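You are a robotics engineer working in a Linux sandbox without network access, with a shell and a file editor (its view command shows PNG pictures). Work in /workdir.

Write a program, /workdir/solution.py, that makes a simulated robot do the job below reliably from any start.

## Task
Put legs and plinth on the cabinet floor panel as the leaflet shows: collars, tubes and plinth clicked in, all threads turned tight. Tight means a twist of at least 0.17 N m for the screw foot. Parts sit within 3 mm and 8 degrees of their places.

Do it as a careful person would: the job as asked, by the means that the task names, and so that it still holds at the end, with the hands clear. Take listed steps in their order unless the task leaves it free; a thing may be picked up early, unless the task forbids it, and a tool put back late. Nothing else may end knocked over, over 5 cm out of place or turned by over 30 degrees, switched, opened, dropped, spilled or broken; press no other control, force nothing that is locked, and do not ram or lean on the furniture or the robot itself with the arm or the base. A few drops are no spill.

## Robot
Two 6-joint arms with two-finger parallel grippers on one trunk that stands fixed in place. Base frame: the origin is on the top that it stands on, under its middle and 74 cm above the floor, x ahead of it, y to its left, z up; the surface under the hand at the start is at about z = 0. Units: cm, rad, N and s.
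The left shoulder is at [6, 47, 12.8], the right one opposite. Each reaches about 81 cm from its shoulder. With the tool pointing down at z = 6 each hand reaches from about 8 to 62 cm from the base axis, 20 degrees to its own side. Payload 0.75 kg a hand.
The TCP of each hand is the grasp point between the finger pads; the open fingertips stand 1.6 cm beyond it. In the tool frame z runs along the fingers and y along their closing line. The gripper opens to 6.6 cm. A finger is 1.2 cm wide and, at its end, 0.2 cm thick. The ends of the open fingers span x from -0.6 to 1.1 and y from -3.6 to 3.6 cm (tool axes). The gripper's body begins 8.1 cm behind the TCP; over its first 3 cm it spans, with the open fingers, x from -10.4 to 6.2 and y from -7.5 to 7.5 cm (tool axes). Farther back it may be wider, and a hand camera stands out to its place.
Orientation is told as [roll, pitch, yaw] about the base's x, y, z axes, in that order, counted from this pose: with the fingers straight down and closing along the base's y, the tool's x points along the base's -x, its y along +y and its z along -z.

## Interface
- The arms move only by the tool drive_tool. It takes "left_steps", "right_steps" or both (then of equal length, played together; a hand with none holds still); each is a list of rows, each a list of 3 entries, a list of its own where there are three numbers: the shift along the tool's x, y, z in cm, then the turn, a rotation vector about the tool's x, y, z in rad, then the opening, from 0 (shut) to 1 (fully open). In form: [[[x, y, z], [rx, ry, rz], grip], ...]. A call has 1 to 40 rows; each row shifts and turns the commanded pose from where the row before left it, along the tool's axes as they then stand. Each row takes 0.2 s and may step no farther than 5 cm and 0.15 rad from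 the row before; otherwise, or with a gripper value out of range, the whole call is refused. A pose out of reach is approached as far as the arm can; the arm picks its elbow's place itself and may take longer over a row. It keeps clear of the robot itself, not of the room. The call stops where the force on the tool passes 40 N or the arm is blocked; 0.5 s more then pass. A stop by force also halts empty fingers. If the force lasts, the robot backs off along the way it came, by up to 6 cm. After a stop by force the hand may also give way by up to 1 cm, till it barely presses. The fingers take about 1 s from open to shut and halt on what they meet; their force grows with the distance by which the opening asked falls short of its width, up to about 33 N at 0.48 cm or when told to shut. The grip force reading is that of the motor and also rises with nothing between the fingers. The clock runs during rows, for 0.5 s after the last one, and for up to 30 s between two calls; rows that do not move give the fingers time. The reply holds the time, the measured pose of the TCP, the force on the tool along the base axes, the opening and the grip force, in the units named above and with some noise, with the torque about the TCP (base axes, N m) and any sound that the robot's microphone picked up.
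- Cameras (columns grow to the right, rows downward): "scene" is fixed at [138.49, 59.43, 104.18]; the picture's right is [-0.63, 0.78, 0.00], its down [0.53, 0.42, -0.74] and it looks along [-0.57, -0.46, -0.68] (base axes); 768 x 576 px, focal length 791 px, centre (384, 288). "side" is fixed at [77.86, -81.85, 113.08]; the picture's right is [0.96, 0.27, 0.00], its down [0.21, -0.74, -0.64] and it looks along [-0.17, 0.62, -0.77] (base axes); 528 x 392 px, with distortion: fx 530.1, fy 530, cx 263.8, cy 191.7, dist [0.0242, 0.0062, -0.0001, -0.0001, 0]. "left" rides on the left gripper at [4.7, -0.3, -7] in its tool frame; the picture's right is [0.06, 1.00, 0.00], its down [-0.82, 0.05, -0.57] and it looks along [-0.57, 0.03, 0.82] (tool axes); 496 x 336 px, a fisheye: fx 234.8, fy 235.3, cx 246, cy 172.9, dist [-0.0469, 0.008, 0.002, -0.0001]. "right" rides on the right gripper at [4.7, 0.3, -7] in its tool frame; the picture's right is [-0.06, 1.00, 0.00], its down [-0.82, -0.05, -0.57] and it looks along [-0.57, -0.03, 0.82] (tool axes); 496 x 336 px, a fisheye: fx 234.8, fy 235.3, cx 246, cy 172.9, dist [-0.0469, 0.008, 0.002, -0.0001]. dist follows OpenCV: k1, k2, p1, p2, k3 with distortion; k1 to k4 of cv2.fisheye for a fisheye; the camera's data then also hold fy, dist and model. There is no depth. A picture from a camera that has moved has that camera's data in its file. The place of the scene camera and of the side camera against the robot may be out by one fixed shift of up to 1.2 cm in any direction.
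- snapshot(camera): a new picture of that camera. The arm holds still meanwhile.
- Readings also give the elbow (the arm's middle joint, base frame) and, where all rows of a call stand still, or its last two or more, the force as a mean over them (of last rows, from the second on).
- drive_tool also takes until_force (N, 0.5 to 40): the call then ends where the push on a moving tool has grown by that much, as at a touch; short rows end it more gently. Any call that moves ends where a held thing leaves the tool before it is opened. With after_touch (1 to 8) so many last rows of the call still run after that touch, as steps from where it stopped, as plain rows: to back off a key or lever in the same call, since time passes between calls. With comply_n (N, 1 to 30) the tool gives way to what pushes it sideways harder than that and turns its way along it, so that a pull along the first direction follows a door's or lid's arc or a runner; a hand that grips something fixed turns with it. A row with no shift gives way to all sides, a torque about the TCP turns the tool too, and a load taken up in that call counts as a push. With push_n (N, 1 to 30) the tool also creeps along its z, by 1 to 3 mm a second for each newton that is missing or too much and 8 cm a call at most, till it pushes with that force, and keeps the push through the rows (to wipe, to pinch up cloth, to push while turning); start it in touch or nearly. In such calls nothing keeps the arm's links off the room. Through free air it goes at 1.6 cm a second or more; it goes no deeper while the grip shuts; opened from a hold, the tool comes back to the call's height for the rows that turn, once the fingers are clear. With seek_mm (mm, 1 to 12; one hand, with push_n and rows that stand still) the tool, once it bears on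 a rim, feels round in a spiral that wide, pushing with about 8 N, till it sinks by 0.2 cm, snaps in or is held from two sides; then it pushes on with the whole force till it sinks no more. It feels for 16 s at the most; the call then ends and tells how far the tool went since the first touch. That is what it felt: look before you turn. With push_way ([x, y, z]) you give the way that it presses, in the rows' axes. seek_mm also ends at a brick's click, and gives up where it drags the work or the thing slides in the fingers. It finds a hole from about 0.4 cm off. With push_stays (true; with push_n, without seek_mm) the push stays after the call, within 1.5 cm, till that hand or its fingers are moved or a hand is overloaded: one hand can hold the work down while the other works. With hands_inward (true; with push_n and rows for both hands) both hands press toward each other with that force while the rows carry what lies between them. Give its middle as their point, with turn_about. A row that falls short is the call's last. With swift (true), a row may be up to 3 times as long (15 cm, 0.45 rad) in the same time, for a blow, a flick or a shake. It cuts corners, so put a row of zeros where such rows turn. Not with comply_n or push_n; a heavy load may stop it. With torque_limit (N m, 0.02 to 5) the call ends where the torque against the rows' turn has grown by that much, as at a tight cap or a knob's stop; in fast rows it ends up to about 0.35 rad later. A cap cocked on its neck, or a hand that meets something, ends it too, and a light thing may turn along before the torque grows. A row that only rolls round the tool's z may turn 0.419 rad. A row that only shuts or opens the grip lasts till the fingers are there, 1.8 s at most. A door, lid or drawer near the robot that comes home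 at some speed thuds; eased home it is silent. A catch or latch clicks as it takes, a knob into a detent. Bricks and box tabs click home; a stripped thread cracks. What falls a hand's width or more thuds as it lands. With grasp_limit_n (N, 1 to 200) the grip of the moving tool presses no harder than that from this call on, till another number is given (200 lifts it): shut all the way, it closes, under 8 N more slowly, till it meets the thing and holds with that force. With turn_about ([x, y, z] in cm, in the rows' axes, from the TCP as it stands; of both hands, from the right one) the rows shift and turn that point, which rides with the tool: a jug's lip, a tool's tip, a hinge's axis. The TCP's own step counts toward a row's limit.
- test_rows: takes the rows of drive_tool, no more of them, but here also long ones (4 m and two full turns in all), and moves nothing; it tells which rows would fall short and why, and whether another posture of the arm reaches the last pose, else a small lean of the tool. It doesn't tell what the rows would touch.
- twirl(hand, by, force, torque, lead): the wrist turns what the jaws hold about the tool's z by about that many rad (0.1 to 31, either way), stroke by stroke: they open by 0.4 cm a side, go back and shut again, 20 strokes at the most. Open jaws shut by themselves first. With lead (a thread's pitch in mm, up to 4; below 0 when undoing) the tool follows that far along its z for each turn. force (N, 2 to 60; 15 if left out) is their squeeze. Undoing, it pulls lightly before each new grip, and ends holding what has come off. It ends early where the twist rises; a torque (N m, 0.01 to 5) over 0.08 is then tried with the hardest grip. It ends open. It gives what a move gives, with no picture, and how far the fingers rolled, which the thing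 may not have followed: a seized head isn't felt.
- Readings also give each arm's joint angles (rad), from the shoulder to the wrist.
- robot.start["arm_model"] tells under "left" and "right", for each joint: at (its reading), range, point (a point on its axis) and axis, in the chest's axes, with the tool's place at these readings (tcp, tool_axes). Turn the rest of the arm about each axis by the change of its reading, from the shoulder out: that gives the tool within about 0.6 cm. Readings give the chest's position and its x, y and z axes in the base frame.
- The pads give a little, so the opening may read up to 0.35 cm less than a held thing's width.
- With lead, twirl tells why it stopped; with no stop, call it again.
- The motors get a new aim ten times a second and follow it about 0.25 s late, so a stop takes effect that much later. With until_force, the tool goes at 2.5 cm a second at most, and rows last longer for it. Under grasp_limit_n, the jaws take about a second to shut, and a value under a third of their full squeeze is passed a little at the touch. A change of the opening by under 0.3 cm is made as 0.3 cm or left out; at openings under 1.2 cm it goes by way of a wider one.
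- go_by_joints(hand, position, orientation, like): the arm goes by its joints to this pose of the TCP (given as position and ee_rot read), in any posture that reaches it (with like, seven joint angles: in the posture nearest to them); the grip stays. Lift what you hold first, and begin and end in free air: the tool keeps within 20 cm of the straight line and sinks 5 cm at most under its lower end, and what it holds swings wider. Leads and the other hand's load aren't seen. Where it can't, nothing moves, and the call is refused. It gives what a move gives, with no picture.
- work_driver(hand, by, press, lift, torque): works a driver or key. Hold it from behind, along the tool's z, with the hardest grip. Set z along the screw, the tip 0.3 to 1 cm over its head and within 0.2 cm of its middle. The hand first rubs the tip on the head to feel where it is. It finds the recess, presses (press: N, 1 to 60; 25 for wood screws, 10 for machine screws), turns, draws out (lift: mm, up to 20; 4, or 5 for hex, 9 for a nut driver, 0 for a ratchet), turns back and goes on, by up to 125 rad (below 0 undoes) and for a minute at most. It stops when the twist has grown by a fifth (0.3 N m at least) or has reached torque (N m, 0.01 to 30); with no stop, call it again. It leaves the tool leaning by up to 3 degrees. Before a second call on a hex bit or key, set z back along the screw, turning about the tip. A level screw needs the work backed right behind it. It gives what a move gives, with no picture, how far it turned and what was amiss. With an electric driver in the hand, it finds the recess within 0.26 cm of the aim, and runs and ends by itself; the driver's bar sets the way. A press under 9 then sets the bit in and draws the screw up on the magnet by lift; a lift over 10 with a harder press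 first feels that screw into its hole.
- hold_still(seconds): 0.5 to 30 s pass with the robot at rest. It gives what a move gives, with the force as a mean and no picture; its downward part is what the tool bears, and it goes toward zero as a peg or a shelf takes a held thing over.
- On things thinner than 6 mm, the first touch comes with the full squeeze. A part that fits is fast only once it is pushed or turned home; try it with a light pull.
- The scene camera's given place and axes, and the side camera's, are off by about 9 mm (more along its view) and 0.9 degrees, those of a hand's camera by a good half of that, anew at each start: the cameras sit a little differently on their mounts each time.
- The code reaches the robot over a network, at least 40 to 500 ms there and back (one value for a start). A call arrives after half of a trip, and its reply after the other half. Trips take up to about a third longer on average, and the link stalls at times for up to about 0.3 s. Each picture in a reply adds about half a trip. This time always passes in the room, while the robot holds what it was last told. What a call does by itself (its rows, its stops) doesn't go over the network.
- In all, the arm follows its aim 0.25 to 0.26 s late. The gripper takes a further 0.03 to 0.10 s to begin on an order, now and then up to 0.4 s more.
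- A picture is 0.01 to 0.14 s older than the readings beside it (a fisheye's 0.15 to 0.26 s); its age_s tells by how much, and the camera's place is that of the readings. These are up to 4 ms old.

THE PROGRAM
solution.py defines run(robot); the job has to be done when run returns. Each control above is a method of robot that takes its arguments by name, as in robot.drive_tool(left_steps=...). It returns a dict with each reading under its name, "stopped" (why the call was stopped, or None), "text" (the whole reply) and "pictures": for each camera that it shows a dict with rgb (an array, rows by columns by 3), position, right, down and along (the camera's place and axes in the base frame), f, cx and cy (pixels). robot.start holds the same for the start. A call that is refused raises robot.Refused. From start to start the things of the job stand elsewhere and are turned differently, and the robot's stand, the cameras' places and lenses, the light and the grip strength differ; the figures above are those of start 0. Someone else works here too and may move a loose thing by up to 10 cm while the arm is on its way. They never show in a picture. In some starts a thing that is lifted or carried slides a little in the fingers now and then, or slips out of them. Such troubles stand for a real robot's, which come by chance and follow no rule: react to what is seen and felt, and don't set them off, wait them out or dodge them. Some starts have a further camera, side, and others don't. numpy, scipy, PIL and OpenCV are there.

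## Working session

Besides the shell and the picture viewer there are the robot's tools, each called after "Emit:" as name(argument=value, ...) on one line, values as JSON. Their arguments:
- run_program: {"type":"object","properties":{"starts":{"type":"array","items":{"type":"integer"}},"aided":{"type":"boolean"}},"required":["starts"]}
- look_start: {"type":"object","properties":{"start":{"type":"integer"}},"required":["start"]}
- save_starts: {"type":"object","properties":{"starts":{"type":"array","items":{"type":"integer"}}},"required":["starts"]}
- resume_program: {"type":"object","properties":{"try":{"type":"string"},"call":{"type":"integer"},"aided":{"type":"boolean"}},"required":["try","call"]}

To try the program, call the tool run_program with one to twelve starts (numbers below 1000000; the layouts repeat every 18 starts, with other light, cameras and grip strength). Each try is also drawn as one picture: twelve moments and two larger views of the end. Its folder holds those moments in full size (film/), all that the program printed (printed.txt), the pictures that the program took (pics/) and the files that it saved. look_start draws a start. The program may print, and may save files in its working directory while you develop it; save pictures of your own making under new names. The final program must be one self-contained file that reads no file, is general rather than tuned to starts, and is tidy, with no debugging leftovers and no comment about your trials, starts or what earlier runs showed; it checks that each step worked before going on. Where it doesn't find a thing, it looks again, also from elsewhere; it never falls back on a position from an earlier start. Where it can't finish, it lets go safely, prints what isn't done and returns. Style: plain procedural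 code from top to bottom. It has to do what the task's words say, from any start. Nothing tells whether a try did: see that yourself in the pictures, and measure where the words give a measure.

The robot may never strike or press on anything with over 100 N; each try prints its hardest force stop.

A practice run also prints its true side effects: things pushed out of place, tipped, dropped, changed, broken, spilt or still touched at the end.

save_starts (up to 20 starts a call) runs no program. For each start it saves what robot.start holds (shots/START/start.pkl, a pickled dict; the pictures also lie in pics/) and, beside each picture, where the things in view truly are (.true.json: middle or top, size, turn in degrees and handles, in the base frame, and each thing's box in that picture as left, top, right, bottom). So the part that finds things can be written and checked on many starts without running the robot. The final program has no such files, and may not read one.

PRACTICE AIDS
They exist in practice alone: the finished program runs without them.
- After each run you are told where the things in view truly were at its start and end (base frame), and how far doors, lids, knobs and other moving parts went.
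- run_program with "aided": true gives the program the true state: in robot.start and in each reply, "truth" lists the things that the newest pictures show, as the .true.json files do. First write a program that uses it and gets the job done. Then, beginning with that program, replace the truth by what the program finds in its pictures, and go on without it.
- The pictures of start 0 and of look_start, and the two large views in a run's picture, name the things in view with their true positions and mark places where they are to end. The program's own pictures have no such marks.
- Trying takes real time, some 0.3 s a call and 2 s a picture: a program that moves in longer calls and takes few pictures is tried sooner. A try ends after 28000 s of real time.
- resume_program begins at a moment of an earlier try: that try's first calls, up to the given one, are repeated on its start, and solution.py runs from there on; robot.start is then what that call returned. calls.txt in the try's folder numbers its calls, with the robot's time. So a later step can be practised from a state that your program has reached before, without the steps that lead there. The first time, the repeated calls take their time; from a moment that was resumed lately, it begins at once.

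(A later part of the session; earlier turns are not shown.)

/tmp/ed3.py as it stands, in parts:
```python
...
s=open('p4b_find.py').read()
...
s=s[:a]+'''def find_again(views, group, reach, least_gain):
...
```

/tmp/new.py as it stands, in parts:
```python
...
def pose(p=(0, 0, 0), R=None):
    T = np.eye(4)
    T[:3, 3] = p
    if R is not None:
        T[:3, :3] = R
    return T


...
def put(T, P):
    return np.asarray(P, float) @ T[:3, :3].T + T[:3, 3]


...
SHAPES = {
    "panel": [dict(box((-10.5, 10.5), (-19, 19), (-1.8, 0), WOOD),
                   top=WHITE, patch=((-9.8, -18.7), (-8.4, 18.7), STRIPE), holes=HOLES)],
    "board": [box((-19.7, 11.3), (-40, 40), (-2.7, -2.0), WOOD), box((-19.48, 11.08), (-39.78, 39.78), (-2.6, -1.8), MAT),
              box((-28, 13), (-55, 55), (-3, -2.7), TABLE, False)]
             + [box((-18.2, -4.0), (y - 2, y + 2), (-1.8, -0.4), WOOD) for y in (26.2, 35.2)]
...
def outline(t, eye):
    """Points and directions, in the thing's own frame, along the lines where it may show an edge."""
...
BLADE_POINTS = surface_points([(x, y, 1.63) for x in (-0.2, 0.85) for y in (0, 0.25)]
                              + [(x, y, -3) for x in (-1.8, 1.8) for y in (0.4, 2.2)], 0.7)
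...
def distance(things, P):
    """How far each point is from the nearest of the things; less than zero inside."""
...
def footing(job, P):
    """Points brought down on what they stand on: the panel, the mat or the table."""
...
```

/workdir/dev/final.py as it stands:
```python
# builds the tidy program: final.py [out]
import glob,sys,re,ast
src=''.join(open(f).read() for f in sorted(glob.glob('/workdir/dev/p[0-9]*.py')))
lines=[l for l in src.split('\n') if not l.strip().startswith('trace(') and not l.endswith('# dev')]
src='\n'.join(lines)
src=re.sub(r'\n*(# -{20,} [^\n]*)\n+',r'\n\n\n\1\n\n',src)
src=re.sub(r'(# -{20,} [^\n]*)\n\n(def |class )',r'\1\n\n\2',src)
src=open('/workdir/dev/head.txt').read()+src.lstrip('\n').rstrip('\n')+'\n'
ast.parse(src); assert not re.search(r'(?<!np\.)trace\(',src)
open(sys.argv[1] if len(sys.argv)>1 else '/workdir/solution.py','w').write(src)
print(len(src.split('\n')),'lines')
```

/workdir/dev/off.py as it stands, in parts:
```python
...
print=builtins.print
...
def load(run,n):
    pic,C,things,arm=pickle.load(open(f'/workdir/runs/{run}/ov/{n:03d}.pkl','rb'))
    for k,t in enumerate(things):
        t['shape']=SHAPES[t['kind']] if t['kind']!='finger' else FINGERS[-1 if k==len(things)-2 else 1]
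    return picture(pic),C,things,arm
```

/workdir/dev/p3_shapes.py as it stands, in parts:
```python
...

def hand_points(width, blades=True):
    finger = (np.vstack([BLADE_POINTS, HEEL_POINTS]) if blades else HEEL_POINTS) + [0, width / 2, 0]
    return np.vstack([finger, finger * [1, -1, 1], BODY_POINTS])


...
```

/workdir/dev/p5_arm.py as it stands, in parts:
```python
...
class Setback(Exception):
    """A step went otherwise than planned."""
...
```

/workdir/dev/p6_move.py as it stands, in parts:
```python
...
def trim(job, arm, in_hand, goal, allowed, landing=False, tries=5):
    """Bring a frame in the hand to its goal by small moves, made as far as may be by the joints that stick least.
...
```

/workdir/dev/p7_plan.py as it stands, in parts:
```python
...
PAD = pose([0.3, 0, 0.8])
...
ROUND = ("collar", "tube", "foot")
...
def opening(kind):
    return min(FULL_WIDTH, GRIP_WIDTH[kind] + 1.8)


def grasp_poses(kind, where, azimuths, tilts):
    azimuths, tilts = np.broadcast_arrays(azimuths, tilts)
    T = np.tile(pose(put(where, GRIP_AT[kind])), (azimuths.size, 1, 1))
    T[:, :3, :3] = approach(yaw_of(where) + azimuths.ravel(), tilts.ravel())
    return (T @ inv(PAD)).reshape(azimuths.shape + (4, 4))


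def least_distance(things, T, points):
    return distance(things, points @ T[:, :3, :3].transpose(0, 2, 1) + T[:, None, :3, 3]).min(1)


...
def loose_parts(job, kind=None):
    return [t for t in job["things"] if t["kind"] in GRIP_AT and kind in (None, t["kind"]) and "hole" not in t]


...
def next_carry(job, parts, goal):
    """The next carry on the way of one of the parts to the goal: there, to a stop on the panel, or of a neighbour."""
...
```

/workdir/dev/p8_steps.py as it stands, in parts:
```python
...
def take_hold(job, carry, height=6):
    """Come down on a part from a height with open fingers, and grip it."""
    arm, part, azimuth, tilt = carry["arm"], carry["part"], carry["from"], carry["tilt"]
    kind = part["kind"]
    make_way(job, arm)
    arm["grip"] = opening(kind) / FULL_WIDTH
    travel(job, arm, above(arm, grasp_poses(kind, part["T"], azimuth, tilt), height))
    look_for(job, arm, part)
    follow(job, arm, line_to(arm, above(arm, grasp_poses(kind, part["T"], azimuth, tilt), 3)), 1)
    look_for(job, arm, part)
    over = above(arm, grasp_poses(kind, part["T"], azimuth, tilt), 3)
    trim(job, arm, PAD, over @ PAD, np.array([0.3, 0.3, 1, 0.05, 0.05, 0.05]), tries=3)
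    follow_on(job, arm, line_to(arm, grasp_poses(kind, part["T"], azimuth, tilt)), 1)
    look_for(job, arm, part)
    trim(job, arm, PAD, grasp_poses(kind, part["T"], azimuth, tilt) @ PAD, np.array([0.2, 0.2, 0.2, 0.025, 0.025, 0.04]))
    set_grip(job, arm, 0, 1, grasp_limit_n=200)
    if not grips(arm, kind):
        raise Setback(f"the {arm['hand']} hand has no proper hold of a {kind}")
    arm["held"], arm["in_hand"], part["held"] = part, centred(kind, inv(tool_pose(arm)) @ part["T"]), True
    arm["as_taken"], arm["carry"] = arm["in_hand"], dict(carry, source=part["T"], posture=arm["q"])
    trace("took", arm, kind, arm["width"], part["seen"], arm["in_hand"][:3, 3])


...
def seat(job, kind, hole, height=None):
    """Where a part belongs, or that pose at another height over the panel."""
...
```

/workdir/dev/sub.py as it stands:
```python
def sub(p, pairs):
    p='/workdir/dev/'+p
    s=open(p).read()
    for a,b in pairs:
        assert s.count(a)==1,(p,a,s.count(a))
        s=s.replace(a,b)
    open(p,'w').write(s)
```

View /tmp/v.png

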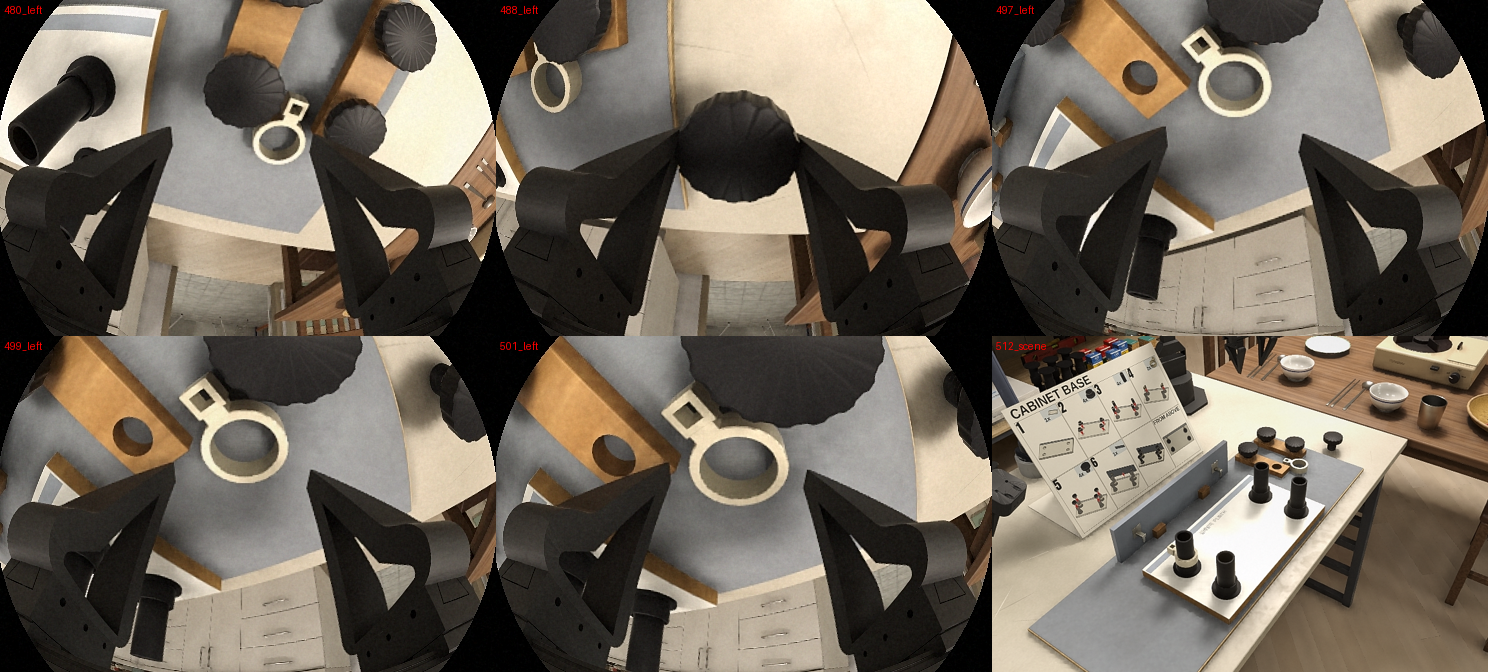

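```bash
cd /workdir/dev; grep -l "next_carry" t*.py | tr '\n' ' '; f=$(grep -l "next_carry" t*.py | sort -V | tail -1); echo; echo == $f; cat $f; echo == off; cat off.py | head -60; ls ../shots | tr '\n' ' '
```

```text
t1.py t16.py 
== t16.py
from off import *
def parts_of(job,arm,part,where,az,tilt):
    kind=part['kind']
    T=grasp_poses(kind,where,np.array([az]),np.array([tilt]))
    things = [t for t in obstacles(job, part) if "hole" not in t or np.linalg.norm(t["T"][:2, 3] - where[:2,3]) > 1]
    lug = {"kind": "lug", "T": where, "shape": part["shape"][1:]}
    return f"{arm['hand']} at {where[:2,3]} az {wrap(az):.2f} tilt {tilt:.1f} clear {hand_clearance(things,T,opening(kind))[0]:.2f} lug {hand_clearance([lug],T,4.48)[0]:.2f} spare {FULL_STRETCH-stretch(arm,T+pose(3*UP)-np.eye(4))[0]:.1f} bent {wrist_bend(arm,T)[0]:.2f} elbow {elbow_clearance(job,arm,T)[0]:.1f} swing {wrap(yaw_of(where)+az-bearing(arm,where[:3,3])):.2f}"
for run in sys.argv[1:]:
    job=pickle.load(open(f'/workdir/runs/{run}/cp_before_collar3.pkl','rb'))
    for t in job["things"]: t["shape"] = SHAPES[t["kind"]]
    K=job['panel']['T']
    for kind in ('collar','tube'):
        for h,t in enumerate(loose_parts(job,kind)): t['T']=K@pose(HOLES[h]+HOME[kind]*UP); t['hole']=h
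    for _ in range(4):
        c=next_carry(job,loose_parts(job,'clip'),seat(job,'clip',0)); p=c['part']
        print(run,round(c['cost'],1),parts_of(job,c['arm'],p,p['T'],c['from'],c['tilt']),'\n      ->',parts_of(job,c['arm'],p,c['goal'],c['to'],c['tilt']))
        p['T']=c['goal']
        if c['last']: break
== off
import sys,glob
exec(''.join(open(f).read() for f in sorted(glob.glob('/workdir/dev/p[0-9]*.py'))+['/workdir/dev/devtools.py']))
print=builtins.print
sys.path.insert(0,'/workdir/dev')
from mont import mont
def trace(*a): pass
def load(run,n):
    pic,C,things,arm=pickle.load(open(f'/workdir/runs/{run}/ov/{n:03d}.pkl','rb'))
    for k,t in enumerate(things):
        t['shape']=SHAPES[t['kind']] if t['kind']!='finger' else FINGERS[-1 if k==len(things)-2 else 1]
    return picture(pic),C,things,arm
0 1 10 100 11 12 123456 13 14 15 16 17 18 19 2 20 21 213 22 23 27182 3 31337 4 41 4321 5 55555 58 6 7 700001 77 8 812345 9 900017 999 
```

```bash
cd /workdir/dev; ls ../runs/*/cp_before_collar3.pkl | tail -5; ls ../runs/*/cp_*.pkl | sed 's/.*cp_//' | sort | uniq -c | sort -rn | head -8; grep -l "plan_clearing\|next_carry" *.py | tr '\n' ' '; cat devtools.py | head -90
```

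```text
../runs/032_start8/cp_before_collar3.pkl
../runs/036_start3600/cp_before_collar3.pkl
../runs/036_start3605/cp_before_collar3.pkl
../runs/036_start3606/cp_before_collar3.pkl
../runs/036_start3615/cp_before_collar3.pkl
     99 before_collar2.pkl
     97 collar2_0.pkl
     97 collar0_0.pkl
     97 before_collar0.pkl
     94 before_tube2.pkl
     93 tube2_0.pkl
     92 before_tube0.pkl
     90 before_clip0.pkl
p7_plan.py p8_steps.py solution_035.py solution_042.py solution_044.py t1.py t16.py 
# ---- development only
import pickle, os, time
np.set_printoptions(precision=2, suppress=True, linewidth=200)
import builtins
def print(*a):
    with open("log.txt", "a") as f: builtins.print(*a, file=f)
LOG = {"checkpoints": True, "n": 0, "t": 0, "verbose": 1, "calls": 0}
def overlay(pic,C,things,used=None,s=2):
    im=cv2.resize((255*(pic['rgb'][...,::-1]/255.)**.75).astype('u1'),None,fx=s,fy=s,interpolation=cv2.INTER_CUBIC).copy()
    used=[k for k,t in enumerate(things) if t['kind']!='finger'] if used is None else used
    e=visible_edges(pic,C,things,used)
    if len(e['uv'])==0: return im
    off,f=find_edges(pic,e,2)
    for uv,o,ff in zip(e['uv'],off,f):
        cv2.rectangle(im,tuple(np.floor((uv+.5)*s-.5).astype(int)),tuple(np.floor((uv+.5)*s+.5).astype(int)),(0,255,0) if ff and abs(o)<1 else (0,0,255),-1)
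    return im
def sixs(g): return f"{g[:3]} {np.round(np.degrees(g[3:]),1)}"
def trace(what, arm, *a):
    if what in ("look", "refit"):
        pic, C, things, seen, g = a
        LOG["n"] += 1
        os.makedirs("ov", exist_ok=True)
        cv2.imwrite(f"ov/{LOG['n']:03d}_{what}.jpg", overlay(pic, C, things))
        pickle.dump(({k: v for k, v in pic.items() if k != "image"}, C, [{k: v for k, v in t.items() if k != "shape"} for t in things],
                     {k: v for k, v in arm.items() if k != "held"} if arm else None), open(f"ov/{LOG['n']:03d}.pkl", "wb"))
        print(f"  {what} #{LOG['n']} t={LOG['t']} seen {seen.sum(0).round()} change {sixs(g)} gain {pic['gain'].mean():.2f}")
    elif what == "drive":
        r = a[0]; LOG["t"] = r["t"]
        extra = [l for l in r["text"].split("\n") if not l.startswith(("left_", "right_", "chest", "t:", "left joints", "right joints", "stop"))]
        if extra or r["stopped"] or LOG["verbose"] > 1:
            print("  drive t", r["t"], tool_pose(arm)[:3, 3], "F", r[arm["hand"] + "_ft_force"], "w", arm["width"], (r["stopped"] or "")[:90], extra)
    elif what == "checkpoint":
        if LOG.get("checkpoints") and a[1].endswith("_0"):
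            a[0]["carry"] = a[2]; checkpoint(a[0], a[1])
    elif what == "carry":
        c = a[0]; print(f"CARRY t={LOG['t']}", arm["hand"], c["part"]["kind"], c["part"]["T"][:3, 3], "->", c["goal"][:3, 3], {k: round(float(c[k]), 2) for k in ("cost", "tilt", "from", "to")})
    elif what == "trim":
        if LOG["verbose"]: print("    trim", sixs(a[0]))
    elif what == "exception":
        if not isinstance(a[0], Setback):
            import traceback; print("".join(traceback.format_exception(type(a[0]), a[0], a[0].__traceback__)))
    elif what == "step":
        checkpoint(a[0], "before_" + a[1])
    else:
        print(" ", what, *a)
def true_world():
    K=pose([59.2,5.5,2.7])
    w=[thing('panel',K),thing('board',K)]
    for p in [(66.7,-20.5),(58.9,-29.5),(51.1,-20.5),(43.3,-29.5)]: w.append(thing('collar',pose([*p,.9])))
    for p in [(66.7,-29.5),(58.9,-20.5),(51.1,-29.5),(43.3,-20.5)]: w.append(thing('tube',pose([*p,.9])))
    for p in [(52.5,31.7),(43.8,31.7),(52.5,40.7),(43.8,40.7)]: w.append(thing('foot',pose([*p,.9])))
    for p in [(64.5,31.7),(64.5,40.7)]: w.append(thing('clip',pose([*p,.9])))
    w.append(thing('plinth',pose([44.1,5.5,3.6])))
    return w
def truth(job, kind=None, cam="scene"):
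    r = job["robot"].snapshot(camera=cam)
    for t in r.get("truth", []):
        if kind is None or kind in t["name"]: print("   TRUTH", t["name"], t["centre"], "yaw", t["yaw"], "tilt", t["tilt"])
def checkpoint(job, name):
    r = job["robot"].hold_still(seconds=0.5); note(job, r)
    while os.path.exists(f"cp_{name}.pkl"): name += "x"
    pickle.dump({k: v for k, v in job.items() if k != "robot"}, open(f"cp_{name}.pkl", "wb"))
    print("CHECKPOINT", name, "t", r["t"])
def restore(robot, path):
    job = pickle.load(open(path, "rb")); job["robot"] = robot
    for t in job["things"]: t["shape"] = SHAPES[t["kind"]]; t["T"] = frame(t["T"][:3, 3], t["T"][:3, :3].T)
    note(job, robot.start)
    return job

def dev_job(robot):
    job = {"robot": robot, "snaps": 0, "arms": {h: new_arm(robot.start, h) for h in HANDS}, "things": true_world()}
    K = job["things"][0]["T"]
    job["kept_clear"] = [{"kind": "leaflet", "T": K, "shape": [box((-55, x), (-26, 26), (-3, z), ROOM) for x, z in ((-24.5, 6), (-30, 15), (-36, 24))]}]
    for arm in job["arms"].values():
        arm["mount"], share = fit_mount(picture(robot.start["pictures"][arm["hand"]]), arm["mount"], arm["width"])
    return job
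def warm_up(job):
    job["panel"], job["board"] = job["things"][:2]
    for hand, s in (("left", 1), ("right", -1)):
        arm = job["arms"][hand]
        for p, t in (([52, 14 * s, 18], .5), ([44, 5.5 + 28 * s, 22], 0.1)):
            travel(job, arm, pose(p, approach(bearing(arm, p), t)), 2); look(job, arm)
        park(job, arm)
    for t in job["things"]:
        if t["kind"] != "board": t["spread"] = level(0.15, 1e-3 if t["kind"] in ROUND else 0.01)
NAMES = {"collar": ("leg collar", 1.68), "tube": ("leg tube", 4.07), "foot": ("screw foot", 2.0), "clip": ("plinth clip", .8)}
def survey_by_truth(job):
    seen = job["robot"].snapshot(camera="scene")["truth"]
    for kind, (name, h) in NAMES.items():
```

```bash
cd /workdir/dev; ls ../runs/*/cp_before_clip0.pkl | tail -3; cat > t42.py <<'E'
from off import *
import copy
def fixture_gap(job,part,where,az,tilt):
    kind=part['kind']; T=grasp_poses(kind,where,np.array([az]),np.array([tilt])); w=opening(kind)
    blades=np.vstack([BLADE_POINTS+[0,w/2,0],BLADE_POINTS*[1,-1,1]-[0,w/2,0]])
    th=[dict(t,shape=[s for s in t['shape'] if t['T'][2,3]+s['z'][1]>where[2,3]+0.5]) for t in (job['panel'],job['board'])]
    return least_distance(th,T,blades)[0]
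def fresh(path):
    job=pickle.load(open(path,'rb'))
    for t in job["things"]: t["shape"] = SHAPES[t["kind"]]
    return job
kind,path,N=sys.argv[1],sys.argv[2],int(sys.argv[3])
holes={'clip':(0,2),'collar':(3,2,1,0),'tube':(3,1,2,0)}[kind]
rng=np.random.default_rng(1); R={'clip':2.24,'collar':2.8,'tube':1.67}[kind]
for n in range(N):
    job=fresh(path); parts=loose_parts(job,kind); p=parts[n%len(parts)]
    while n:
        a,r=rng.uniform(0,2*np.pi),rng.uniform(3,10)
        P=footing(job,(p['T'][:3,3]+[r*np.cos(a),r*np.sin(a),0])[None])[0]
        if abs(P[2]-p['T'][2,3])>0.3: continue
        T=pose(P,p['T'][:3,:3]); pts=put(T,outline(p,np.array([0,0,1e3]))[:,:3]); pts=pts[pts[:,2]>P[2]+0.5]
        others=[dict(t,shape=t['shape'][3:]) if t is job['board'] else t for t in job['things'] if t is not p]
        if distance(others,pts).min()>0.1 and (footing(job,pts)[:,2]>P[2]-0.3).mean()>0.8: p['T']=T; break
    at=p['T'][:2,3].round(1); log=[]; worst=9; t0=time.time()
    try:
        for h in holes:
            for _ in range(6):
                c=next_carry(job,loose_parts(job,kind),seat(job,kind,h)); q=c['part']
                g=fixture_gap(job,q,q['T'],c['from'],c['tilt']); worst=min(worst,g)
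                log.append(f"{q['kind'][:2]}{c['arm']['hand'][0]}:{c['cost']:.1f}"+(f"[{g:.2f}]" if g<0.5 else ''))
                q['T']=c['goal'] if q['kind'] not in ROUND else pose(c['goal'][:3,3],q['T'][:3,:3])
                if c['last']: q['hole']=h; break
            else: log.append('LOOP')
    except Setback as e: log.append('FAIL '+str(e))
    print(n,at,f'worst {worst:.2f}',' '.join(log),flush=True)
E
P=$(ls ../runs/*/cp_before_clip0.pkl | tail -1); (OMP_NUM_THREADS=1 timeout 560 python3 t42.py clip $P 40 > /tmp/clip_old.txt 2>&1 &) ; OMP_NUM_THREADS=1 timeout 560 python3 t42.py collar ../runs/036_start3615/cp_before_collar3.pkl 30 > /tmp/collar_old.txt 2>&1; sleep 5; cat /tmp/clip_old.txt; cut -c1-40 /tmp/collar_old.txt | paste - - -; grep -c "FAIL\|LOOP" /tmp/collar_old.txt
```

```text
../runs/041_start3606/cp_before_clip0.pkl
../runs/041_start3615/cp_before_clip0.pkl
../runs/041_start7/cp_before_clip0.pkl
0 [63.3 30.9] worst 3.57 cll:7.1 clr:3.7 cll:0.0
1 [65.9 34.7] worst 0.90 cll:12.6 cll:7.1 clr:3.7 cll:0.1
2 [60.2 29.9] worst 2.14 cll:7.1 clr:3.7 cll:0.1
3 [58.4 38.6] worst 2.86 cll:7.1 clr:3.7 cll:0.1
4 [59.5 30.5] worst 2.68 cll:7.1 clr:3.7 cll:0.1
5 [57.1 33.9] worst 0.92 cll:7.1 clr:3.7 fol:0.3 cll:0.1
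6 [59.9 31.7] worst 3.29 cll:7.1 clr:3.7 cll:0.1
7 [59.1 37.2] worst 2.53 cll:7.1 clr:3.7 cll:0.1
8 [64.6 34.2] worst 4.27 cll:8.0 clr:3.7 cll:0.0
9 [67.7 35.4] worst 0.90 cll:10.5 cll:7.1 clr:3.7 cll:0.1
10 [62.8 33.9] worst 3.60 cll:9.6 clr:3.8 cll:0.0
11 [65.7 35.6] worst 0.90 cll:12.5 cll:7.1 clr:3.7 cll:0.1
12 [67. 36.] worst 6.58 cll:7.2 clr:3.7 cll:0.0
13 [67.9 36.2] worst 0.90 cll:10.4 cll:7.1 clr:3.7 cll:0.1
14 [60.6 29.2] worst 1.56 cll:7.1 clr:3.7 cll:0.1
15 [60.6 35.9] worst 3.72 cll:8.0 clr:3.7 cll:0.1
16 [63.8 26.4] worst -0.61 cll:7.1 clr:3.7 cll:0.0[-0.61]
17 [64.8 36.8] worst 0.90 cll:11.4 cll:7.1 clr:3.7 cll:0.1
18 [65.2 27.2] worst 0.01 cll:7.0[0.01] clr:3.7 cll:0.0
19 [61.6 35.9] worst 3.72 cll:9.9 clr:3.8 cll:0.0
20 [60.9 32.7] worst 3.72 cll:7.1 clr:3.7 cll:0.0
21 [59.7 34.9] worst 3.55 cll:7.7 clr:3.7 cll:0.2
22 [59.1 29.7] worst 1.97 cll:7.1 clr:3.7 cll:0.1
23 [67.9 39.7] worst 3.66 cll:7.1 clr:3.7 cll:0.1
24 [63.1 34.4] worst 3.41 cll:9.9 clr:3.8 cll:0.0
25 [61.9 36.1] worst 3.10 cll:9.9 clr:3.8 cll:0.0
26 [59.  35.1] worst 0.90 cll:11.5 cll:7.1 clr:3.7 cll:0.1
27 [60.  34.5] worst 3.72 cll:7.9 clr:3.7 cll:0.1
28 [55.7 26.3] worst -0.64 cll:7.1 clr:3.7 cll:1.2[-0.64]
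29 [66.6 42.7] worst 3.66 cll:7.1 clr:3.7 cll:0.1
30 [64.2 34.7] worst 3.92 cll:8.9 clr:3.8 cll:0.0
31 [59.2 39.2] worst 3.19 cll:7.1 clr:3.7 cll:0.1
32 [55.7 36.7] worst 0.68 cll:7.4 clr:3.7 fol:0.7 cll:0.5
33 [59.6 35.4] worst 3.57 cll:7.3 clr:3.7 cll:0.2
34 [58.5 35.3] worst 0.90 cll:11.6 cll:7.1 clr:3.7 cll:0.1
0 [ 50.4 -20.2] worst 3.19 cor:2.7 col:0	1 [ 46.3 -24.9] worst 3.19 tur:9.5 cor:2	2 [ 62.7 -19.5] worst 2.87 cor:2.7 col:0
3 [ 53.9 -32.1] worst 3.19 cor:2.7 col:0	4 [ 51.7 -16.9] worst 1.38 cor:2.7 col:0	5 [ 42.  -26.2] worst 3.19 cor:2.7 col:0
6 [ 63.3 -22.1] worst 4.41 cor:2.7 col:0	7 [ 54.2 -25.8] worst 3.19 cor:2.7 col:0	8 [ 48.8 -24.2] worst 3.19 cor:2.7 col:0
9 [ 42.3 -25.7] worst 3.19 cor:2.7 col:0		
0
```

```bash
cd /workdir; python3 - <<'E'
import glob,re,numpy as np
res=[]
for f in sorted(glob.glob('runs/0[34]*/log.txt'))+sorted(glob.glob('runs/02[5-9]*/log.txt')):
    L=open(f).read().split('\n')
    for i,l in enumerate(L):
        if not l.startswith('CARRY'): continue
        looks=0; seq=[]
        for m in L[i+1:i+40]:
            if m.startswith('CARRY'): break
            if m.startswith('  look'):
                looks+=1
                if looks>3: break
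            elif m.startswith('    trim') and looks==3:
                seq.append(np.linalg.norm(np.array(re.findall(r'\[([^\]]*)\]',m)[0].split(),float)))
            elif looks==3 and seq and not m.startswith('  drive'): break
        if seq: res.append((seq[min(2,len(seq)-1)],seq[0],len(seq),f,l[:60],seq))
a=np.array([r[0] for r in res]); print(len(a),np.percentile(a,[50,90,99,99.8]).round(2),np.percentile([r[1] for r in res],[50,90,99,99.8]).round(2))
for r in sorted(res,key=lambda r:-r[0])[:10]: print(np.round(r[5],2),r[3],r[4])
E
sed -n 28,66p dev/p7_plan.py
```

```text
1512 [0.15 0.24 0.34 0.45] [0.21 0.41 0.7  0.89]
[0.36 0.5  0.62 0.3  0.28 0.23] runs/032_start6/log.txt CARRY t=77.8 left collar [55.92  3.3   2.7 ] -> [65.66 19.12
[0.42 0.45 0.58 0.13] runs/032_start17/log.txt CARRY t=449.4 left tube [49.8   1.86  2.7 ] -> [63.42 18.98 
[0.41 0.42 0.49 0.21] runs/032_start8/log.txt CARRY t=1018.1 right foot [57.88  5.21  2.7 ] -> [65.36 -8.7
[0.33 0.38 0.45 0.26 0.16] runs/034_start21/log.txt CARRY t=87.4 right tube [ 56.98 -19.38   0.9 ] -> [ 40.9  -2
[0.29 0.3  0.44 0.39 0.05] runs/033_start3/log.txt CARRY t=535.8 left foot [51.13 42.31  0.9 ] -> [53.81 20.62 
[0.32 0.25 0.43 0.27 0.14] runs/025_start1012/log.txt CARRY t=106.7 right tube [ 58.39 -20.19   0.9 ] -> [ 42.59 -
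[0.28 0.62 0.42 0.37 0.23 0.12] runs/031_start2025/log.txt CARRY t=175.1 right collar [ 67.56 -21.11   0.9 ] -> [56.34 
[0.32 0.44 0.41 0.11] runs/041_start7/log.txt CARRY t=154.0 left collar [54.65  2.04  2.7 ] -> [54.66 18.0
[0.3  0.28 0.38 0.25 0.43 0.1 ] runs/033_start3/log.txt CARRY t=82.0 right tube [ 56.75 -19.03   0.9 ] -> [ 40.83 -2
[0.87 0.95 0.37 0.23 0.1 ] runs/033_start13/log.txt CARRY t=148.2 left collar [55.3   3.86  2.7 ] -> [55.27 19.8


def least_distance(things, T, points):
    return distance(things, points @ T[:, :3, :3].transpose(0, 2, 1) + T[:, None, :3, 3]).min(1)


def hand_clearance(things, T, width):
    """For tool poses: how far the fingers' blades stay from what stands about, and the rest of the hand from everything."""
    near = [t for t in things if distance([t], T[:, :3, 3]).min() < 16]
    blades = np.vstack([BLADE_POINTS + [0, width / 2, 0], BLADE_POINTS * [1, -1, 1] - [0, width / 2, 0]])
    standing = [t for t in near if t["kind"] not in ("panel", "board") and distance([t], T[:1, :3, 3])[0] < 8]
    return np.minimum(least_distance(standing, T, blades), least_distance(near, T, hand_points(width, False)))


def grasp_costs(job, arm, part, where, rise=3.0, without=()):
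    """How awkward it is to hold a part at a pose, by azimuth from its own x axis and by tilt; the hand must also rise."""
    kind, p = part["kind"], where[:3, 3]
    T = grasp_poses(kind, where, AZIMUTHS[:, None], TILTS)
    spare = FULL_STRETCH - np.maximum(stretch(arm, T), stretch(arm, T + pose(rise * UP) - np.eye(4)))
    swing, bent = wrap(yaw_of(where) + AZIMUTHS[:, None] - bearing(arm, p)), wrist_bend(arm, T)
    elbow = elbow_clearance(job, arm, T)
    ok = (spare > 0) & (np.abs(swing) < 1.25) & (bent > 0.22) & (elbow > 1.8)
    if kind == "plinth":
        ok &= np.abs(np.cos(AZIMUTHS[:, None])) < 0.01
    cost = np.full(spare.shape, np.inf)
    if ok.any():
        things = [t for t in obstacles(job, part, *without) if "hole" not in t or np.linalg.norm(t["T"][:2, 3] - p[:2]) > 1]
        clear = hand_clearance(things, T[ok], opening(kind))
        if kind == "clip":
            feet = [t for t in job["things"] if t["kind"] == "foot" and "hole" in t]
            clear = np.minimum(clear, 2 * hand_clearance([thing("lug", where)] + feet, T[ok], GRIP_WIDTH[kind]) + 0.6)
        if kind == "plinth":
            clear = np.minimum(clear, least_distance([thing(kind, where)], T[ok], BODY_POINTS))
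        cramped = 1.5 * np.maximum(2.0 - clear, 0) ** 2 + 0.25 * np.maximum(3.0 - spare[ok], 0) ** 2
        cost[ok] = np.where(clear > 0.3, cramped, np.inf)
    return (cost + 0.5 * swing ** 2 + 0.6 * (TILTS - 0.25) ** 2 + 15 * np.maximum(0.45 - bent, 0) ** 2
            + 0.4 * np.maximum(3.5 - elbow, 0) ** 2)
```

```bash
cd /workdir/dev; cat > /tmp/fix.py <<'E'
import sys; sys.path.insert(0,'/workdir/dev')
from sub import sub
sub('p3_shapes.py',[('''def hand_points(width, blades=True):''','''def blade_points(width):
    blade = BLADE_POINTS + [0, width / 2, 0]
    return np.vstack([blade, blade * [1, -1, 1]])


def hand_points(width, blades=True):''')])
sub('p7_plan.py',[('''    blades = np.vstack([BLADE_POINTS + [0, width / 2, 0], BLADE_POINTS * [1, -1, 1] - [0, width / 2, 0]])
''',''),
('''least_distance(standing, T, blades)''','''least_distance(standing, T, blade_points(width))'''),
('''def grasp_costs(job, arm, part, where, rise=3.0, without=()):''','''def ledges(job, p):
    """The pieces of the panel and the board, like its racks, that stand near a point and rise above it."""
    pieces = [dict(t, shape=[s]) for t in (job["panel"], job["board"]) for s in t["shape"] if t["T"][2, 3] + s["z"][1] > p[2] + 0.5]
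    return [piece for piece in pieces if distance([piece], p[None])[0] < 7]


def grasp_costs(job, arm, part, where, rise=3.0, without=()):'''),
('''        cost[ok] = np.where(clear > 0.3, cramped, np.inf)
''','''        cramped += 12 * np.maximum(0.6 - least_distance(ledges(job, p), T[ok], blade_points(opening(kind))), 0)
        cost[ok] = np.where(clear > 0.3, cramped, np.inf)
''')])
sub('p8_steps.py',[('''    trim(job, arm, PAD, grasp_poses(kind, part["T"], azimuth, tilt) @ PAD, np.array([0.2, 0.2, 0.2, 0.025, 0.025, 0.04]))
''','''    grasp, allowed = grasp_poses(kind, part["T"], azimuth, tilt) @ PAD, np.array([0.2, 0.2, 0.2, 0.025, 0.025, 0.04])
    if np.linalg.norm(trim(job, arm, PAD, grasp, allowed, tries=2)[:3]) > 0.8:
        raise Setback(f"something keeps the {arm['hand']} hand from a {kind}")
    trim(job, arm, PAD, grasp, allowed, tries=3)
''')])
E
python3 /tmp/fix.py
sed -i 's/        a,r=rng.uniform(0,2\*np.pi),rng.uniform(3,10)/        a,r=rng.uniform(0,2*np.pi),rng.uniform(3,10)/; s/^        if distance(others,pts).min()>0.1 and/        if (len(sys.argv)<5 or distance([job["panel"],dict(job["board"],shape=job["board"]["shape"][3:])],pts).min()<1.6) and distance(others,pts).min()>0.1 and/; s/^    while n:/    for _ in range(3000*bool(n)):/' t42.py
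P=$(ls ../runs/*/cp_before_clip0.pkl | tail -1); (OMP_NUM_THREADS=1 timeout 560 python3 t42.py clip $P 35 > /tmp/clip_new.txt 2>&1 &) ; OMP_NUM_THREADS=1 timeout 560 python3 t42.py clip $P 40 tight > /tmp/clip_tight.txt 2>&1; sleep 3; diff /tmp/clip_old.txt /tmp/clip_new.txt; cat /tmp/clip_tight.txt
```

```text
17c17
< 16 [63.8 26.4] worst -0.61 cll:7.1 clr:3.7 cll:0.0[-0.61]
---
> 16 [63.8 26.4] worst -0.07 cll:7.1 clr:3.7 cll:13.0[-0.07]
19c19
< 18 [65.2 27.2] worst 0.01 cll:7.0[0.01] clr:3.7 cll:0.0
---
> 18 [65.2 27.2] worst 0.70 cll:7.1 clr:3.7 cll:6.2
29c29
< 28 [55.7 26.3] worst -0.64 cll:7.1 clr:3.7 cll:1.2[-0.64]
---
> 28 [55.7 26.3] worst -0.15 cll:7.1 clr:3.7 cll:12.3[-0.15]
35d34
< 34 [58.5 35.3] worst 0.90 cll:11.6 cll:7.1 clr:3.7 cll:0.1
0 [63.3 30.9] worst 3.57 cll:7.1 clr:3.7 cll:0.0
1 [58.4 38.6] worst 2.86 cll:7.1 clr:3.7 cll:0.1
2 [59.5 30.5] worst 2.68 cll:7.1 clr:3.7 cll:0.1
3 [57.1 33.9] worst 0.92 cll:7.1 clr:3.7 fol:0.3 cll:0.1
4 [59.2 28.2] worst 0.80 cll:7.1 clr:3.7 cll:0.1
5 [58.9 38.7] worst 3.24 cll:7.1 clr:3.7 cll:0.1
6 [62.  27.2] worst 0.70 cll:7.1 clr:3.7 cll:3.9
7 [55.6 35.3] worst 0.59 cll:7.1 clr:3.7 fol:8.0 fol:0.5 cll:0.3
8 [59.3 30.2] worst 2.44 cll:7.1 clr:3.7 cll:0.1
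9 [57.6 34.3] worst 2.55 cll:7.1 clr:3.7 cll:1.7
10 [55.7 36.7] worst 0.68 cll:7.4 clr:3.7 fol:0.7 cll:0.5
11 [59.1 36.8] worst 3.50 cll:7.1 clr:3.7 cll:0.2
12 [64.2 26.2] worst -0.63 cll:7.1 clr:3.7 cll:14.8[-0.63]
13 [53.9 42.8] worst 0.82 cll:7.1 clr:3.7 fol:1.8 cll:1.0
14 [56.2 34.2] worst 1.28 cll:7.1 clr:3.7 cll:4.2
15 [59.6 40.6] worst 3.11 cll:7.1 clr:3.7 cll:0.1
16 [57.  34.1] worst 0.81 cll:7.3 clr:3.7 fol:0.3 cll:0.1
17 [58.9 34.1] worst 3.55 cll:7.1 clr:3.7 cll:0.3
18 [64.9 26.3] worst -0.57 cll:7.1 clr:3.7 cll:14.2[-0.57]
19 [58.9 42.7] worst 3.37 cll:7.1 clr:3.7 cll:0.2
20 [60.3 26.9] worst 0.44 cll:7.1 clr:3.7 cll:5.3[0.44]
21 [58.7 43. ] worst 3.66 cll:7.1 clr:3.7 cll:0.3
22 [56.4 34.9] worst 1.44 cll:7.4 clr:3.7 cll:3.5
23 [59.1 39. ] worst 3.25 cll:7.1 clr:3.7 cll:0.1
24 [59.8 29.1] worst 1.52 cll:7.1 clr:3.7 cll:0.1
25 [57.1 33.7] worst 0.91 cll:7.1 clr:3.7 fol:0.3 cll:0.1
26 [67.9 27.1] worst 0.11 cll:7.1 clr:3.7 cll:7.6[0.11]
27 [57.8 43.3] worst 3.50 cll:7.1 clr:3.7 cll:0.5
28 [58.  27.1] worst 0.64 cll:7.1 clr:3.7 cll:3.3
29 [59.3 39.4] worst 3.22 cll:7.1 clr:3.7 cll:0.1
30 [58.8 31. ] worst 2.96 cll:7.1 clr:3.7 cll:0.1
```

```bash
cd /workdir/dev; OMP_NUM_THREADS=1 timeout 400 python3 t42.py collar ../runs/036_start3615/cp_before_collar3.pkl 5 > /tmp/collar_new.txt 2>&1; diff <(head -5 /tmp/collar_old.txt) /tmp/collar_new.txt && echo "collar plans the same"; cd /workdir; python3 dev/final.py; cp solution.py dev/solution_045.py; python3 -c "import solution"; rm -rf __pycache__; awk 'length>130{print FNR": "length}' solution.py; diff dev/solution_044.py solution.py
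```

```text
collar plans the same
2019 lines
1217: 132
357a358,362
> def blade_points(width):
>     blade = BLADE_POINTS + [0, width / 2, 0]
>     return np.vstack([blade, blade * [1, -1, 1]])
> 
> 
1206d1210
<     blades = np.vstack([BLADE_POINTS + [0, width / 2, 0], BLADE_POINTS * [1, -1, 1] - [0, width / 2, 0]])
1208c1212,1218
<     return np.minimum(least_distance(standing, T, blades), least_distance(near, T, hand_points(width, False)))
---
>     return np.minimum(least_distance(standing, T, blade_points(width)), least_distance(near, T, hand_points(width, False)))
> 
> 
> def ledges(job, p):
>     """The pieces of the panel and the board, like its racks, that stand near a point and rise above it."""
>     pieces = [dict(t, shape=[s]) for t in (job["panel"], job["board"]) for s in t["shape"] if t["T"][2, 3] + s["z"][1] > p[2] + 0.5]
>     return [piece for piece in pieces if distance([piece], p[None])[0] < 7]
1230a1241
>         cramped += 12 * np.maximum(0.6 - least_distance(ledges(job, p), T[ok], blade_points(opening(kind))), 0)
1429c1440,1443
<     trim(job, arm, PAD, grasp_poses(kind, part["T"], azimuth, tilt) @ PAD, np.array([0.2, 0.2, 0.2, 0.025, 0.025, 0.04]))
---
>     grasp, allowed = grasp_poses(kind, part["T"], azimuth, tilt) @ PAD, np.array([0.2, 0.2, 0.2, 0.025, 0.025, 0.04])
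>     if np.linalg.norm(trim(job, arm, PAD, grasp, allowed, tries=2)[:3]) > 0.8:
>         raise Setback(f"something keeps the {arm['hand']} hand from a {kind}")
>     trim(job, arm, PAD, grasp, allowed, tries=3)
```

```bash
cd /workdir/dev; python3 - <<'E'
from sub import sub
sub('p7_plan.py',[('''    pieces = [dict(t, shape=[s]) for t in (job["panel"], job["board"]) for s in t["shape"] if t["T"][2, 3] + s["z"][1] > p[2] + 0.5]
''','''    pieces = [dict(t, shape=[s]) for t in (job["panel"], job["board"]) for s in t["shape"]
              if t["T"][2, 3] + s["z"][1] > p[2] + 0.5]
''')])
E
cd /workdir; python3 dev/final.py; cp solution.py dev/solution_045.py; python3 -c "import solution"; rm -rf __pycache__
```

```text
2020 lines
```

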